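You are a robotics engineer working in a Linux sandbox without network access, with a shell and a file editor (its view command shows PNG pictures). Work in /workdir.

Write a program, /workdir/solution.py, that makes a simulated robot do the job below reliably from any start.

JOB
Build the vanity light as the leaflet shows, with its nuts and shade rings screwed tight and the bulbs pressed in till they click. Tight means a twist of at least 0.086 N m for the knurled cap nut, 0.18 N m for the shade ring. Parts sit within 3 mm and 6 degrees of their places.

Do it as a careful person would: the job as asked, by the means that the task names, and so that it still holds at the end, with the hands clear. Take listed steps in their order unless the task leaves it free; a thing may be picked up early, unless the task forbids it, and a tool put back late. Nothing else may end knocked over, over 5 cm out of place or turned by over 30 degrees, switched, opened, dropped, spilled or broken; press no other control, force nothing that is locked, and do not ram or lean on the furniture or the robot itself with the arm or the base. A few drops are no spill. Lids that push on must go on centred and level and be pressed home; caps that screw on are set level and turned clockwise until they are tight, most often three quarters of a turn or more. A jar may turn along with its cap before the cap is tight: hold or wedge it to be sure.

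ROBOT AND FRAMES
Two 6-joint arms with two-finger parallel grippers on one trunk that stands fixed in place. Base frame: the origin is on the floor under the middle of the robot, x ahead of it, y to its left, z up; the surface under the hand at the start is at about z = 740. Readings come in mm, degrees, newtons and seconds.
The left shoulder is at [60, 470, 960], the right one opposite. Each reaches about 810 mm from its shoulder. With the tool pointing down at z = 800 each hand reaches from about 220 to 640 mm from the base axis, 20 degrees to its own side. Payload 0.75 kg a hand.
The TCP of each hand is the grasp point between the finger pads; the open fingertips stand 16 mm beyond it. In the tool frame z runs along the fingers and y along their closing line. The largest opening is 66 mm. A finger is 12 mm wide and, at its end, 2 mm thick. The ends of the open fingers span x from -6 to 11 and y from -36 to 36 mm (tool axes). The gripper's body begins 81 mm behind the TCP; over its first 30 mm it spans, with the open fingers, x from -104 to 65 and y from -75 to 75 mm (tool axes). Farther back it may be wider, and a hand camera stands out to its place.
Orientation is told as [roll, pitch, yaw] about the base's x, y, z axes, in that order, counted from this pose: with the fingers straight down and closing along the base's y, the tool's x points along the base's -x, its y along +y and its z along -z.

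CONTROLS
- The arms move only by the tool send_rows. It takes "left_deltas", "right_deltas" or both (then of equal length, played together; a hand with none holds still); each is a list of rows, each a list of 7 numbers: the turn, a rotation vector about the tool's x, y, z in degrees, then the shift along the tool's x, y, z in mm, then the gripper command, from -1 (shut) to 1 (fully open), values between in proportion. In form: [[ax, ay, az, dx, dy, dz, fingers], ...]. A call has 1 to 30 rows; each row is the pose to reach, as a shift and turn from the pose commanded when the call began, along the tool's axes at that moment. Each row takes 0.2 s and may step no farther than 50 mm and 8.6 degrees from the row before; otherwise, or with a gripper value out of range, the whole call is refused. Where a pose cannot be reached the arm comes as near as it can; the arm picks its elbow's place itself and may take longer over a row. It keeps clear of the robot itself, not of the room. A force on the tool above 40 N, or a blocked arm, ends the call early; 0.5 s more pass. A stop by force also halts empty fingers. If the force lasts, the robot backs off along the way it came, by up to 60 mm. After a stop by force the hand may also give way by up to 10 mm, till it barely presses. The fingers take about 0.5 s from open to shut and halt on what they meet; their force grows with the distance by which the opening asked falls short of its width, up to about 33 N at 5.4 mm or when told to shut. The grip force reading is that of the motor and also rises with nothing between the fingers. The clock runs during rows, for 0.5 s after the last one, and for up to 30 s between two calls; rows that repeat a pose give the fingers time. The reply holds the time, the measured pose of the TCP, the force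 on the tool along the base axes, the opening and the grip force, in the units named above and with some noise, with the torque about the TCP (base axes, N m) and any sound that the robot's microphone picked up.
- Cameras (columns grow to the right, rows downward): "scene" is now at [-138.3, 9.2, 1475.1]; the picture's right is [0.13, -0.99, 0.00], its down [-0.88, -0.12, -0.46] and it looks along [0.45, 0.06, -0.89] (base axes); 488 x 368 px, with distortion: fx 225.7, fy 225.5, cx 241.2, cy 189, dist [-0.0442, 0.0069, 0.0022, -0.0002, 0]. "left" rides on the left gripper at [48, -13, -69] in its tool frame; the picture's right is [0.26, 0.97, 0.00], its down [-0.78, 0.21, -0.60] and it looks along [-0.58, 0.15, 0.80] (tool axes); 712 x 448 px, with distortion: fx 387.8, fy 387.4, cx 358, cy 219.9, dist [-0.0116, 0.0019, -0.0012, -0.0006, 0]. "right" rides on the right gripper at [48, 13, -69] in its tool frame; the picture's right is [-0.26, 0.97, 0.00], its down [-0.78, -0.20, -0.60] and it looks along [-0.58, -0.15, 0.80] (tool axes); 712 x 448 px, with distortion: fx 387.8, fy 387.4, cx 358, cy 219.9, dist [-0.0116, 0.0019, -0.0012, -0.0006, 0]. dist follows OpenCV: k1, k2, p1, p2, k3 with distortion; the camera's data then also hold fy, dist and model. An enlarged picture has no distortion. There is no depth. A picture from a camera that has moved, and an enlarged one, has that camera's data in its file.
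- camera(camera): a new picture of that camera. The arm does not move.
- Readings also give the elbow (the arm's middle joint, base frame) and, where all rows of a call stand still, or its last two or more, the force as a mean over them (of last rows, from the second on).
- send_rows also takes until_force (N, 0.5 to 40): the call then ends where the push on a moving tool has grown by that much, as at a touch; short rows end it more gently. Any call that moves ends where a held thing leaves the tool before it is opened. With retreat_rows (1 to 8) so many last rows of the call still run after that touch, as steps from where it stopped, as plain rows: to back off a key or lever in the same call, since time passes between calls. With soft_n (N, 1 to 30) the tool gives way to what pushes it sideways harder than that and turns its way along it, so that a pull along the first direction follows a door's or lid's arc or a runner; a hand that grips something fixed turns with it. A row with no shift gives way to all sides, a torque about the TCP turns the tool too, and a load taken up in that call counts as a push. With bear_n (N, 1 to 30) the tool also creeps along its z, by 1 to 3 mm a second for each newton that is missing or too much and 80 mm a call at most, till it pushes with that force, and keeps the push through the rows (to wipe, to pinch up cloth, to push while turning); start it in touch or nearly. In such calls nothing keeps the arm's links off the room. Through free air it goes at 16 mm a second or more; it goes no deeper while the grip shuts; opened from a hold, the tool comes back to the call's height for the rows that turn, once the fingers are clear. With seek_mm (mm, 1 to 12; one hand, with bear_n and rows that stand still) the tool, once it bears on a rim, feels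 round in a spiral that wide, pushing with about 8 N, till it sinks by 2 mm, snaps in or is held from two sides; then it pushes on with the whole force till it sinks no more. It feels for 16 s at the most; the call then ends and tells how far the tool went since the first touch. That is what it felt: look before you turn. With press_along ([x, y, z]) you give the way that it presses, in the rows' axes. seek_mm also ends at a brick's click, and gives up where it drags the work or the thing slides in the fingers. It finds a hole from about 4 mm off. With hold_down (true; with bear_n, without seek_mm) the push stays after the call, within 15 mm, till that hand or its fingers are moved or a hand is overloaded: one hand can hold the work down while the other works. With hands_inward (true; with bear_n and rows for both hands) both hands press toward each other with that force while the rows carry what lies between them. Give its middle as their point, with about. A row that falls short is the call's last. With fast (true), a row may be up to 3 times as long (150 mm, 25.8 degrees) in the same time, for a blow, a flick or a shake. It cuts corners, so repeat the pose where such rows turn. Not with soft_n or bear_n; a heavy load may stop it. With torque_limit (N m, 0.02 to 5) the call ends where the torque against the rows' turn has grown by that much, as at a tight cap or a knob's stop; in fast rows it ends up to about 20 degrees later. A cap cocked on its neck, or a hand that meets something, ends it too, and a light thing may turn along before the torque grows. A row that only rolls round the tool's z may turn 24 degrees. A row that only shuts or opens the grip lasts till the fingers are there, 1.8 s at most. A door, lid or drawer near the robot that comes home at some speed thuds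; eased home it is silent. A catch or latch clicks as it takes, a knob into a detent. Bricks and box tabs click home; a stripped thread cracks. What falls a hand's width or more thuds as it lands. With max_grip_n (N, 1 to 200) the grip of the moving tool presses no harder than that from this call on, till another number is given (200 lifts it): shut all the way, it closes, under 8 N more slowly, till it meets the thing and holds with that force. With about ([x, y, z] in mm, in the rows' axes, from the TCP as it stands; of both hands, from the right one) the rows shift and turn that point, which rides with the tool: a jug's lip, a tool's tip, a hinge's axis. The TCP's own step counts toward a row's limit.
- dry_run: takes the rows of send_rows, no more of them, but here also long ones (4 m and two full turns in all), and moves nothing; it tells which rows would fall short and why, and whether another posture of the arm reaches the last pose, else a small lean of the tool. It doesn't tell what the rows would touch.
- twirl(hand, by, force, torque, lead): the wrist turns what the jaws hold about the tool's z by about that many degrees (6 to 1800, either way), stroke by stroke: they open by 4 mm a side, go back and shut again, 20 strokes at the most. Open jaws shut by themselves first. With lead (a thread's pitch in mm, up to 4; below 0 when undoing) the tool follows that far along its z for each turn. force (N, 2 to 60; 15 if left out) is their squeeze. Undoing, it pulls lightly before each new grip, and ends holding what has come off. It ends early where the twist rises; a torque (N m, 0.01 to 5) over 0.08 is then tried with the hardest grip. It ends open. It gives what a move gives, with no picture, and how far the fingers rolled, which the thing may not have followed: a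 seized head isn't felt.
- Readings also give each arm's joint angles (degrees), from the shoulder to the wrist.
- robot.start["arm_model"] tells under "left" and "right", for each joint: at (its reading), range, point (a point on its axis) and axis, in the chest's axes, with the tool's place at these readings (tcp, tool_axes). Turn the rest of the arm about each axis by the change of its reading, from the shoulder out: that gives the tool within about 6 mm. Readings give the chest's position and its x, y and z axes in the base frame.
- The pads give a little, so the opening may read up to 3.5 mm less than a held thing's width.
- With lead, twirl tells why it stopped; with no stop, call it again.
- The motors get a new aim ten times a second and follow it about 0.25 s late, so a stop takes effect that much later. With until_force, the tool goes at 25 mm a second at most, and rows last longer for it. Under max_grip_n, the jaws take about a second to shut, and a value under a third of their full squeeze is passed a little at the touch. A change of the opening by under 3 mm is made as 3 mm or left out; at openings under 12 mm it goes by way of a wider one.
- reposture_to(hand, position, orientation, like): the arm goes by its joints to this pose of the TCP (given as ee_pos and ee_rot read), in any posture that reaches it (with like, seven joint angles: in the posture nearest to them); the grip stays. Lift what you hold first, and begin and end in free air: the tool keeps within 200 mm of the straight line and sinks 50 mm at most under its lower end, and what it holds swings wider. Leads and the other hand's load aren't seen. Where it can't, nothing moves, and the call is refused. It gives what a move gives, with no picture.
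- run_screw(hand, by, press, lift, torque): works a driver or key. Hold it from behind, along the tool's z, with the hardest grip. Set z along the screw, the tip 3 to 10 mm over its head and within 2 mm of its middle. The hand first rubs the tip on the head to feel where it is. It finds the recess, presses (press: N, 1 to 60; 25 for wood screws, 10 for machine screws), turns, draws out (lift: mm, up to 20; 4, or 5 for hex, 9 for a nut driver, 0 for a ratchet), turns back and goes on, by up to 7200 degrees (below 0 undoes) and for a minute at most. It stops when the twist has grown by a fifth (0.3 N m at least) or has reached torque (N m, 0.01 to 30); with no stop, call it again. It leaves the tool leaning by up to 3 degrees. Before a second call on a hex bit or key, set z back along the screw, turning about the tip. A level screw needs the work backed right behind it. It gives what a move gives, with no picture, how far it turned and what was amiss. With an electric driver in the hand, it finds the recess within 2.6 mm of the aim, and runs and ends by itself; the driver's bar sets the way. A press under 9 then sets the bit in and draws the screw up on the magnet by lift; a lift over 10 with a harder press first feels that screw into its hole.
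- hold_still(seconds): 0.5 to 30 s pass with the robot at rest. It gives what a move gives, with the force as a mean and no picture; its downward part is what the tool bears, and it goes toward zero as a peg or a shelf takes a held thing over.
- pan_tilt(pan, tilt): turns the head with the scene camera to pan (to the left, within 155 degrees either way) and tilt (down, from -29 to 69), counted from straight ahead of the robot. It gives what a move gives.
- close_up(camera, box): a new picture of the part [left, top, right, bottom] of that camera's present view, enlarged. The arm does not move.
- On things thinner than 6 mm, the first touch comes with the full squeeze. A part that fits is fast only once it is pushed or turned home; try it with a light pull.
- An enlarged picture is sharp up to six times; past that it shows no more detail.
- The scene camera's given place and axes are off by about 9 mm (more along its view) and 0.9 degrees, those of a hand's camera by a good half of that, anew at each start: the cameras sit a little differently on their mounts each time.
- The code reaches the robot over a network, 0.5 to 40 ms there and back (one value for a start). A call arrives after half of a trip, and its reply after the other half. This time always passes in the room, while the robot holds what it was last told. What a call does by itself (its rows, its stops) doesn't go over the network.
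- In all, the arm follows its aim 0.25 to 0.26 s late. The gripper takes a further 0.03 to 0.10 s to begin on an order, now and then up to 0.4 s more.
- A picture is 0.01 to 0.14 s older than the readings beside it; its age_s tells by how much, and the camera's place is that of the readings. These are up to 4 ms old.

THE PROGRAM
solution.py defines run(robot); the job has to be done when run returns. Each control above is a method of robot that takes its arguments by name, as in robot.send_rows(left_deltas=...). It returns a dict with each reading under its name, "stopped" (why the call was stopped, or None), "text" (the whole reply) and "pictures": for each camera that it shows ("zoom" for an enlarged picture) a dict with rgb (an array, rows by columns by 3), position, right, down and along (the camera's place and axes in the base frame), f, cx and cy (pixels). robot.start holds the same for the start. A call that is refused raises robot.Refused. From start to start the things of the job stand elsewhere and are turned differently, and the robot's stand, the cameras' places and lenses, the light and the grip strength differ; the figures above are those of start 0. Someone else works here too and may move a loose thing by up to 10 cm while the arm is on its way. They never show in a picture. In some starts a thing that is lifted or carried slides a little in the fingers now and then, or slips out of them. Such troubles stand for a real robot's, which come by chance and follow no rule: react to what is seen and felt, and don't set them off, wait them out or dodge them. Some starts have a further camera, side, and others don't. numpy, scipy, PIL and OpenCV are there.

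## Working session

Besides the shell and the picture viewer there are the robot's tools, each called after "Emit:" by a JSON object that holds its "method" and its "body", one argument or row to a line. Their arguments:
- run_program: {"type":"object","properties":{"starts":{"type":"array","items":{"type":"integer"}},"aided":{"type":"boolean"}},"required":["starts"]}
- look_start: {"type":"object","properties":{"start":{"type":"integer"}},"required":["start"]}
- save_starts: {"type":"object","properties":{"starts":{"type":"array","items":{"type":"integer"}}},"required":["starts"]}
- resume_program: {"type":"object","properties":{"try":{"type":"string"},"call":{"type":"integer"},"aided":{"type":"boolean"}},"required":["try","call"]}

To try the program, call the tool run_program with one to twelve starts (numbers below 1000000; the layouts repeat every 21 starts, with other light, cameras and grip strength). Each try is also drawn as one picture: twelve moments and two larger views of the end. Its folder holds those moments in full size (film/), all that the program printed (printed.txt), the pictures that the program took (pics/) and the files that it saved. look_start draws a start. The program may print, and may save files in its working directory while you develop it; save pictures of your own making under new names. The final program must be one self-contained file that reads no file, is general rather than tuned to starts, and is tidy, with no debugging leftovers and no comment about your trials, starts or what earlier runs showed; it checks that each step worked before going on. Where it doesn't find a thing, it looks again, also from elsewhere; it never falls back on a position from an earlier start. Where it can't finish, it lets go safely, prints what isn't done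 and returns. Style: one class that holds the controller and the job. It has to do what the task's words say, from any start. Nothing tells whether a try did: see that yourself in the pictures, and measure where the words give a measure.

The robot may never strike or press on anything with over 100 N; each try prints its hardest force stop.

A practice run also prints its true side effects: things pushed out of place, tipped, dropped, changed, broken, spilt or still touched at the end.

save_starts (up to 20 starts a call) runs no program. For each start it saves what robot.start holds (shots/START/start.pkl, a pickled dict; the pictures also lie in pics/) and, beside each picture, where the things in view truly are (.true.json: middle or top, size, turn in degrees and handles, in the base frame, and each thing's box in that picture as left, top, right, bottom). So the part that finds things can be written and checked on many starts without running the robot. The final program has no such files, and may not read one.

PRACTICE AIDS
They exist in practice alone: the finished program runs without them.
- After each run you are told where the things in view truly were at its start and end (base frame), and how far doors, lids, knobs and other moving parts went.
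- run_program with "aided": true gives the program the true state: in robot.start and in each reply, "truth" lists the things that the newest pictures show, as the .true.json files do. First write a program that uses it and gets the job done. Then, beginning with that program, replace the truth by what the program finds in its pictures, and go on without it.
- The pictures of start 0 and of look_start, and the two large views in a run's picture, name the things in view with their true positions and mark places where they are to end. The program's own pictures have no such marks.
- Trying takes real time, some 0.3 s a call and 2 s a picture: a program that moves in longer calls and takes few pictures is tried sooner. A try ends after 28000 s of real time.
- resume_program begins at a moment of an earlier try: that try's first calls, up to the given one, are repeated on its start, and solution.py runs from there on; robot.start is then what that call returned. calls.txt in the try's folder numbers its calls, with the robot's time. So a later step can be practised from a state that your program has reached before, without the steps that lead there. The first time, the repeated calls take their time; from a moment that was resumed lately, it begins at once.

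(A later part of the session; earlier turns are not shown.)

```bash
cd /workdir && wc -l src/*.py && cat build.py && cat src/arms.py
```

```text
   111 src/arms.py
   278 src/job.py
   143 src/look.py
   192 src/plan.py
   235 src/survey.py
   196 src/things.py
   384 src/vision.py
   439 src/work.py
  1978 total
"""python3 build.py [dev files...]: concatenates the parts into lib.py and solution.py. 'lib': only lib.py; 'final': no debug lines"""
import sys,os
parts=['vision','arms','things','job','look','survey','plan','work']
s=''.join(open(f'/workdir/src/{p}.py').read().rstrip('\n')+'\n' for p in parts if os.path.exists(f'/workdir/src/{p}.py'))
dbg="\n\nD6=np.array([1,1,1,57.3,57.3,57.3])\nVanityLight.note=lambda *a:None\n"
open('/workdir/lib.py','w').write(s+dbg)
if sys.argv[1:]==['final']:
    open('/workdir/solution.py','w').write(''.join(l for l in s.splitlines(True) if not l.rstrip().endswith('#dbg')))
elif sys.argv[1:]!=['lib']:
    open('/workdir/solution.py','w').write(s+dbg+''.join('\n\n'+open(f).read() for f in sys.argv[1:]))


# ---------------------------------------------------------------- the arms

DOWN = np.diag([-1.0, 1.0, -1.0])
UPPER_ARM, ELBOW_OFFSET, FOREARM, HAND = 300.0, 60.0, 300.0, 199.7
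LIMITS = np.radians([[-170, -100, 8, -120, 11, -170], [170, 69.8, 165, 120, 122, 170]])
REACH = 597.0
LEAST_STEP = np.radians([0.05, 0.15, 0.15, 0.05, 0.05, 0.1])
LOST = np.radians([1.0, 2.2, 2.2, 1.5, 1.5, 2.0])
OPENING, FINGERTIP = 66.0, 16.0
# What is unknown about an arm: its joints' zeros, the place of its foot, and that of its fingers.
ARM_SPREAD = np.r_[np.radians([1.0, 1.0, 1.0, 2.5, 2.0, 2.0]), [5, 3, 1], np.radians([0.25] * 3),
                   [0.7, 0.4, 0.8], np.radians([0.3] * 3)]


def spins(axis, angles):
    """Rotations about x, y or z (0, 1, 2), for one angle or many."""
    i, j = (axis + 1) % 3, (axis + 2) % 3
    R = np.zeros(np.shape(angles) + (3, 3))
    R[..., axis, axis] = 1
    R[..., i, i] = R[..., j, j] = np.cos(angles)
    R[..., j, i] = np.sin(angles)
    R[..., i, j] = -R[..., j, i]
    return R


def forward(q):
    """The tool's pose, counted from the shoulder, for one set of joint angles or many."""
    upper = spins(2, q[..., 0]) @ spins(1, q[..., 1])
    fore = upper @ spins(1, q[..., 2])
    T = np.tile(np.eye(4), q.shape[:-1] + (1, 1))
    T[..., :3, :3] = fore @ spins(2, q[..., 3]) @ spins(1, q[..., 4]) @ spins(2, q[..., 5])
    T[..., :3, 3] = upper @ [ELBOW_OFFSET, 0, UPPER_ARM] + FOREARM * fore[..., 2] + HAND * T[..., :3, 2]
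    return T


def jacobian(q):
    """How the tool shifts and turns with each joint."""
    frames, R = [], np.eye(3)
    for axis, angle in zip((2, 1, 1, 2, 1, 2), q):
        R = R @ spins(axis, angle)
        frames.append(R)
    elbow = frames[1] @ [ELBOW_OFFSET, 0, UPPER_ARM]
    wrist = elbow + frames[2][:, 2] * FOREARM
    axes = np.array([frame[:, axis] for frame, axis in zip(frames, (2, 1, 1, 2, 1, 2))])
    levers = wrist + R[:, 2] * HAND - np.array([0 * wrist, 0 * wrist, elbow, wrist, wrist, wrist])
    return np.vstack([np.cross(axes, levers).T, axes.T])


def backward(T):
    """The joint angles for one tool pose or many, and the wrist's distance from the shoulder."""
    wrist = T[..., :3, 3] - HAND * T[..., :3, 2]
    distance = np.linalg.norm(wrist, axis=-1)
    upper, lean = math.hypot(UPPER_ARM, ELBOW_OFFSET), math.atan2(ELBOW_OFFSET, UPPER_ARM)
    bend = np.arccos(np.clip((distance ** 2 - upper ** 2 - FOREARM ** 2) / (2 * upper * FOREARM), -1, 0.995))
    waist = np.arctan2(wrist[..., 1], wrist[..., 0])
    shoulder = np.arccos(wrist[..., 2] / distance) - np.arctan2(FOREARM * np.sin(bend), upper + FOREARM * np.cos(bend))
    R = np.swapaxes(spins(2, waist) @ spins(1, shoulder + bend), -1, -2) @ T[..., :3, :3]
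    return np.stack([waist, shoulder - lean, bend + lean, np.arctan2(R[..., 1, 2], R[..., 0, 2]),
                     np.arccos(np.clip(R[..., 2, 2], -1, 1)), np.arctan2(R[..., 2, 1], -R[..., 2, 0])], -1), distance


def friction(q):
    """How far each joint's command leads it while it turns down (first row) or up (second row)."""
    reach = np.hypot(*forward(q)[:2, 3]) / 460
    return np.radians([[-0.17, -0.25 - 2.2 * reach, -0.8, -0.2, -0.35, -0.25], [0.17, -0.35 * reach, 0.2, 0.2, 0.28, 0.25]])


def camera_mount(side):
    """The hand camera's pose in the tool's frame, as drawn."""
    along = unit([-0.5777, 0.153 * side, 0.8018])
    right = unit(np.cross(along, UP))
    return pose([48, -13 * side, -69], np.c_[right, np.cross(along, right), along])


def fingers(gap, grown=0.0):
    """The ends of both fingers as solids in the tool's frame."""
    solids = []
    for side in (-1, 1):
        corners = [(x + grown * np.sign(x - 4), side * (gap / 2 + y), z)
                   for z, xs, ys in ((16.0 + grown, (9.2, -0.8), (-grown, 1.65 + grown)),
                                     (-29.0, (18.2, -16.5), (4.4 - grown, 21.6 + grown))) for y in ys for x in xs]
        solids.append(hull(corners, [(0, 1), (2, 6), (1, 5), (0, 4), (0, 2)]))
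    return solids


def finger_screens(gap):
    """Solids that cover all of the fingers that the hand's camera sees."""
    roots = [hull([(x, side * (gap / 2 + y), z) for y in (3.5, 26)
                   for x, z in ((19, -29), (-18, -29), (32, -45), (32, -70), (-33, -70))]) for side in (-1, 1)]
    return fingers(gap, 0.8) + roots


def finger_points(gap):
    """Points along the edges of both fingers, in the tool's frame."""
    tip, knuckle, root = ([(x, gap / 2 + y, z) for x in xs for y in ys] for xs, ys, z in (
        ((-0.8, 9.2), (0, 1.65), 16), ((-16.5, 18.2), (4.4, 21.6), -29), ((-33, 32), (4.4, 26), -70)))
    points = np.r_[np.linspace(tip, knuckle, 6), np.linspace(knuckle, root, 3)[1:]].reshape(-1, 3)
    return np.r_[points, points * [1, -1, 1]]


def box_points(xs, ys, zs, step):
    """A grid of points that fills a box."""
    spans = [np.linspace(low, high, math.ceil((high - low) / step) + 1) for low, high in (xs, ys, zs)]
    return np.stack(np.meshgrid(*spans, indexing="ij"), -1).reshape(-1, 3)


# The finger rail, the camera, the motor's housing and the wrist.
BODY = np.r_[box_points((-22, 22), (-75, 75), (-106, -81), 25), box_points((38, 63), (-24, 24), (-113, -63), 25),
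             box_points((-104, -54), (-25, 25), (-148, -98), 25), box_points((-35, 35), (-35, 35), (-200, -130), 35)]
```

```bash
cd /workdir && cat src/plan.py
```

```text
    # ------------------------------------------------------------ planning

    def standing(self, without=None):
        """The parts that are in no hand."""
        return [part for part in self.parts if part is not without and not any(arm.held and arm.held.part is part for arm in self.arms)]

    def relief(self, parts):
        """Height maps of the table with these parts: one with room for the fingers, one with room for the hand."""
        solids = self.in_the_way(parts) + [(shape, self.mat @ T) for shape, T in ON_MAT if shape is PEG]
        heights = np.full(MAP_SIZE, TABLE, np.float32)
        (front, back), width = LEAFLET_SIDES
        for (xs, ys), z in [(MAT_SIDES, MAT)] + [(((x, back), width), MAT + 1.8 * (x - front)) for x in range(front, back - 20, 8)]:
            corners = carry(self.mat, [(xs[i], ys[j], 0) for i, j in ((0, 0), (0, 1), (1, 1), (1, 0))])
            cv2.fillConvexPoly(heights, np.column_stack(cells(corners)[::-1]).astype(np.int32), z)
        (x0, y0), (x1, y1) = np.transpose(cells(np.transpose(TRUNK_SIDES)))
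        heights[x0:x1, y0:y1] = TRUNK_TOP
        for shape, T in solids:
            if not hasattr(shape, "skin"):
                shape.skin = skin(shape, 3.5)
            X = carry(T, shape.skin)
            np.maximum.at(heights, cells(X), X[:, 2])
        tight, wide = (cv2.dilate(heights, cv2.getStructuringElement(cv2.MORPH_ELLIPSE, (n, n))) for n in (5, 13))
        return Record(tight=tight, wide=wide)

    def effort(self, arm, poses, opening, ground):
        """How awkward it is for the arm to take the tool through poses (an array: steps, choices, 4, 4).
        The first step is where the work is done."""
        q, distance = self.joints(arm, poses)
        able = ((q > LIMITS[0]) & (q < LIMITS[1])).all((0, -1)) & (distance < REACH).all(0) & (np.ptp(q[..., 5], axis=0) < 1)
        q, distance, poses = q[0, able], distance[:, able], poses[:, able]
        touch = np.maximum(overlap(ground.tight, poses, finger_points(opening)), 0).max(0, initial=0)
        knock = np.maximum(overlap(ground.wide, poses, BODY) + 8, 0).max(0, initial=0)
        lean = np.degrees(np.arccos(np.clip(-poses[0, :, 2, 2], -1, 1)))
        cost = np.full(able.shape, np.inf)
        cost[able] = (np.maximum(distance[0] - 530, 0) ** 2 / 400 + np.maximum(distance.max(0) - 575, 0) / 6 + (lean / 28) ** 2
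                      + np.maximum(0.6 - q[:, 4], 0) * 10 + 0.7 * abs(q[:, 3]) + 0.25 * abs(q[:, 5]) + np.maximum(abs(q[:, 5]) - 2.6, 0) * 10
                      + np.where(touch < 14, touch, 4 * touch) + 0.7 * knock + np.maximum(knock - 10, 0) * 3)
        return cost

    def stances(self, arm, kind, P, grips, ground, rises=None):
        """For each grip, the cost of the best way to hold a part at P, and the part's pose spun for that way.
        The hand comes along its fingers; with rises, it also comes down from those heights."""
        angles = np.radians(np.arange(0, 360, 180 if kind == "bar" else 10))
        spun = np.array([P @ pose(R=R) for R in spins(2, angles)])
        T = (spun[:, None] @ np.array([grip.T for grip in grips])).reshape(-1, 4, 4)
        steps = [T, backed(T, 25), backed(T, STAND_OFF)] + [pose(UP * rise) @ T for rise in rises or ()]
        cost = self.effort(arm, np.array(steps), grips[0].opening, ground).reshape(len(angles), -1)
        return cost.min(0), spun[cost.argmin(0)]

    def slot_options(self, arm, kind, grips, ground):
        spec, options = KINDS[kind], []
        tilt = pose(R=spins(1, math.radians(spec.tilt)))
        for slot in self.slots:
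            if slot.kind == kind and slot.part is None:
                cost, poses = self.stances(arm, kind, self.fixture @ pose([0, slot.y, spec.rest]),
                                           [regrip(grip, tilt @ grip.T) for grip in grips], ground, [spec.entry - spec.rest + 25])
                options.append(Record(cost=1.3 * cost, poses=poses @ tilt, slot=slot))
        return options

    def resting_places(self, kind, arms, ground, lie=False):
        """Free places within reach of these arms, as poses of a part that stands or lies there."""
        X, room = [], []
        for sides, level in [(MAT_SIDES, MAT)] + [(BESIDE_MAT, TABLE)] * (kind == "bulb"):
            X.append(carry(self.mat, box_points(*sides, (level - MAT,) * 2, 12)))
            room.append(cv2.distanceTransform((abs(ground.tight - level) < 2).astype(np.uint8), cv2.DIST_L2, 5)[cells(X[-1])] * CELL)
        X, room = np.concatenate(X), np.concatenate(room) - {"bulb": 45, "bar": 100}.get(kind, SHAPES[kind].size)
        if kind == "bulb":
            room = np.minimum(room, (carry(inverse(self.mat), X)[:, 0] - TABLE_SIDES[0][0] - 90) / 2)
        far = np.array([np.linalg.norm((X - arm.shoulder)[:, :2], axis=1) for arm in arms])
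        cost = (np.maximum(abs(far - 400) - 90, 0) ** 2).sum(0) / 2000 + np.maximum(30 - room, 0) / 4 + 1e3 * (room < 6)
        places = []
        while len(places) < (2 if lie else 4) and cost.min() < 100:
            places.append(X[np.argmin(cost)])
            cost[np.linalg.norm(X - places[-1], axis=1) < 50] = np.inf
        if lie:
            return [lying(kind, place, heading) for place in places for heading in np.arange(8) * math.pi / 4]
        return [pose(place, self.mat) for place in places]

    def relay_options(self, arm, kind, grips, ground):
        """Places where the arm can put a part down so that it, or the other arm, takes it from there to a slot."""
        options, own = [], KINDS[kind].grips
        lie = kind == "bulb" or min(lean_of(grip.T) for grip in grips) > 74
        tips = np.array([pose() if lie else tipped(kind, grip) for grip in grips])
        grips = [regrip(grip, tip @ grip.T) for tip, grip in zip(tips, grips)]
        for taker in self.arms:
            onward = np.min([option.cost for option in self.slot_options(taker, kind, own, ground)], 0) + [g.cost for g in own]
            useful = [grip for grip, cost in zip(own, onward) if cost < 40]
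            for P in self.resting_places(kind, (arm, taker), ground, lie) if useful else ():
                then = (self.stances(taker, kind, P, useful, ground)[0] + onward[onward < 40]).min()
                if then < 60:
                    cost, poses = self.stances(arm, kind, P, grips, ground, [30])
                    options.append(Record(cost=cost + then + RELAY_COST, poses=poses @ tips, slot=None))
        return options

    def cheapest(self, arm, part, grips, before, early, beat=np.inf):
        """The best grip and goal, given what each grip has cost before: a slot, or else a place on the way.
        A part that is taken early goes to another place, which stays in reach when the shades are on."""
        ghosts = [Record(kind=part.kind, T=part.T, slot=None)] + SHADES_ON * (part.kind in ("ring", "bulb"))
        ground = self.relief(self.standing(part) + ghosts * early)
        chosen = np.flatnonzero(before < before.min() + 20)
        grips, before = [grips[k] for k in chosen], before[chosen]
        options = [] if early or grips[0].squashes else self.slot_options(arm, part.kind, grips, ground)
        if before.min() + RELAY_COST + 2 < min([beat] + [(option.cost + before).min() for option in options]):
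            options += self.relay_options(arm, part.kind, grips, ground)
        if not options:
            return Record(cost=np.inf)
        option = min(options, key=lambda option: (option.cost + before).min())
        k = np.argmin(option.cost + before)
        return Record(cost=option.cost[k] + before[k], grip=chosen[k], goal=option.poses[k], slot=option.slot)

    def grips_for(self, part):
        threaded = part.kind == "gasket" and (part.T[2, 3] > MAT + 25 or np.linalg.norm(self.past_peg(part.T[:3, 3])) < 46)
        return RIM_GRIPS if threaded else KINDS[part.kind].grips

    def grip_costs(self, arm, part, ground):
        grips = self.grips_for(part)
        cost, poses = self.stances(arm, part.kind, part.T, grips, ground)
        return cost + [grip.cost + 3 * part.failed.count(k) + 2 * len(part.failed) for k, grip in enumerate(grips)], poses

    def plan_pick(self, parts, early):
        """Which of these parts to take next, with which arm and how."""
        choices, best = [], Record(cost=np.inf, part=parts[0])
        for part in parts:
            ground = self.relief(self.standing(part))
            choices += [(arm, part, *self.grip_costs(arm, part, ground)) for arm in self.arms]
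        for arm, part, cost, poses in sorted(choices, key=lambda choice: choice[2].min()):
            if cost.min() < best.cost:
                way = self.cheapest(arm, part, self.grips_for(part), cost, early, best.cost)
                if way.cost < best.cost:
                    best = Record(cost=way.cost, arm=arm, part=part, grip=way.grip, P=poses[way.grip], way=way)
        return best

    def cost_among(self, part, others):
        """The cost of the best grip on a part among these others."""
        ground = self.relief([other for other in others if other is not part])
        return min(self.grip_costs(arm, part, ground)[0].min() for arm in self.arms)

    def shut_in(self):
        """The loose rings that would be much harder to take once the shades are on."""
        later = [part for part in self.parts if part.kind != "shade"] + SHADES_ON
        return [ring for ring in self.loose("ring") if self.cost_among(ring, later) > self.cost_among(ring, self.parts) + RELAY_COST]

    def blockers(self, part):
        """The loose parts without which this one would be much easier to take."""
        now = self.cost_among(part, self.parts)
        near = [other for other in self.standing(part) if not other.slot and np.linalg.norm(other.T[:3, 3] - part.T[:3, 3]) < 220]
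        return [one for one in near if self.cost_among(part, [other for other in self.parts if other is not one]) < now - 25]

    def perched(self):
        """The bulbs whose globes lie so near the mat's edge that they may roll off it."""
        return [bulb for bulb in self.loose("bulb") if not bulb.failed and -28 < self.past_mat(carry(bulb.T, UP * GLOBE))[0] < 8]

    def loose(self, kind):
        return [part for part in self.parts if part.kind == kind and not part.slot]

    def blur(self, arm, T, point):
        """How far off a point of the fixture may be after a look from the tool pose T."""
        marks, trust, _ = self.landmarks()
        screens = [(SHAPES[part.kind], self.pose_of(part)) for part in self.standing() if not part.slot or part.kind in ("bar", "cup")]
        screens += [(solid, T) for solid in finger_screens(arm.gap)]
        if arm.held:
            screens.append((SHAPES[arm.held.part.kind], T @ arm.held.T))
        view = Record(**{**vars(arm.lens), "T": T @ arm.mount})
        edges = edges_of(view, [(shape, self.fixture @ P) for shape, P in marks], screens, 10)
        rows = normal_rows(view, edges, point)
        doubt = np.linalg.inv(rows.T * trust[edges.owner] @ rows / 8 + np.linalg.inv(spread_of(2, 0.5)))
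        return math.sqrt(doubt[0, 0] + doubt[1, 1])

    def lookout(self, arm, hover, slot):
        """A pose near the one over a post, from which the post's place can be told best."""
        post, ground = carry(self.fixture, [0, slot.y, KINDS[slot.kind].entry]), self.relief(self.standing())
        sideways = [np.zeros(3)] + [spins(2, k * math.pi / 4)[:, 0] * way for way in (45, 90) for k in range(8)]
        best = (np.inf, shifted(hover, UP * 30))
        for shift in [side + UP * rise for side in sideways for rise in (25, 55)]:
            way = np.array([shifted(hover, shift * [t, t, 1]) for t in (1, 0.5, 0)])
            cost = self.effort(arm, way[:, None], arm.gap, ground)[0] / 30 + np.linalg.norm(shift) / 250
            if cost < best[0] and overlap(ground.tight, way @ arm.held.T, skin(SHAPES[slot.kind], 12)).max() < -10:
                best = min(best, (cost + self.blur(arm, way[0], post), way[0]), key=lambda pair: pair[0])
        return best[1]

    def over_post(self, slot, height):
        """An arm, and a pose for it with the fingertips at that height of a post and the last joint's axis
        through the post there, as upright as the reach allows."""
        point = carry(self.fixture, [0, slot.y, height])
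        arm = self.nearest_arm(point)
        bearing = math.atan2(*(point - arm.shoulder)[1::-1])
        for lean in np.radians(np.arange(0, 25, 0.5)):
            T = pose(point, spins(2, bearing) @ spins(1, -lean) @ DOWN) @ pose([0, 0, -FINGERTIP]) @ moved(pose(), arm.error[12:])
            if self.joints(arm, T)[1] < 590:
                return arm, T
        raise Hitch("the fixture is out of reach")
```

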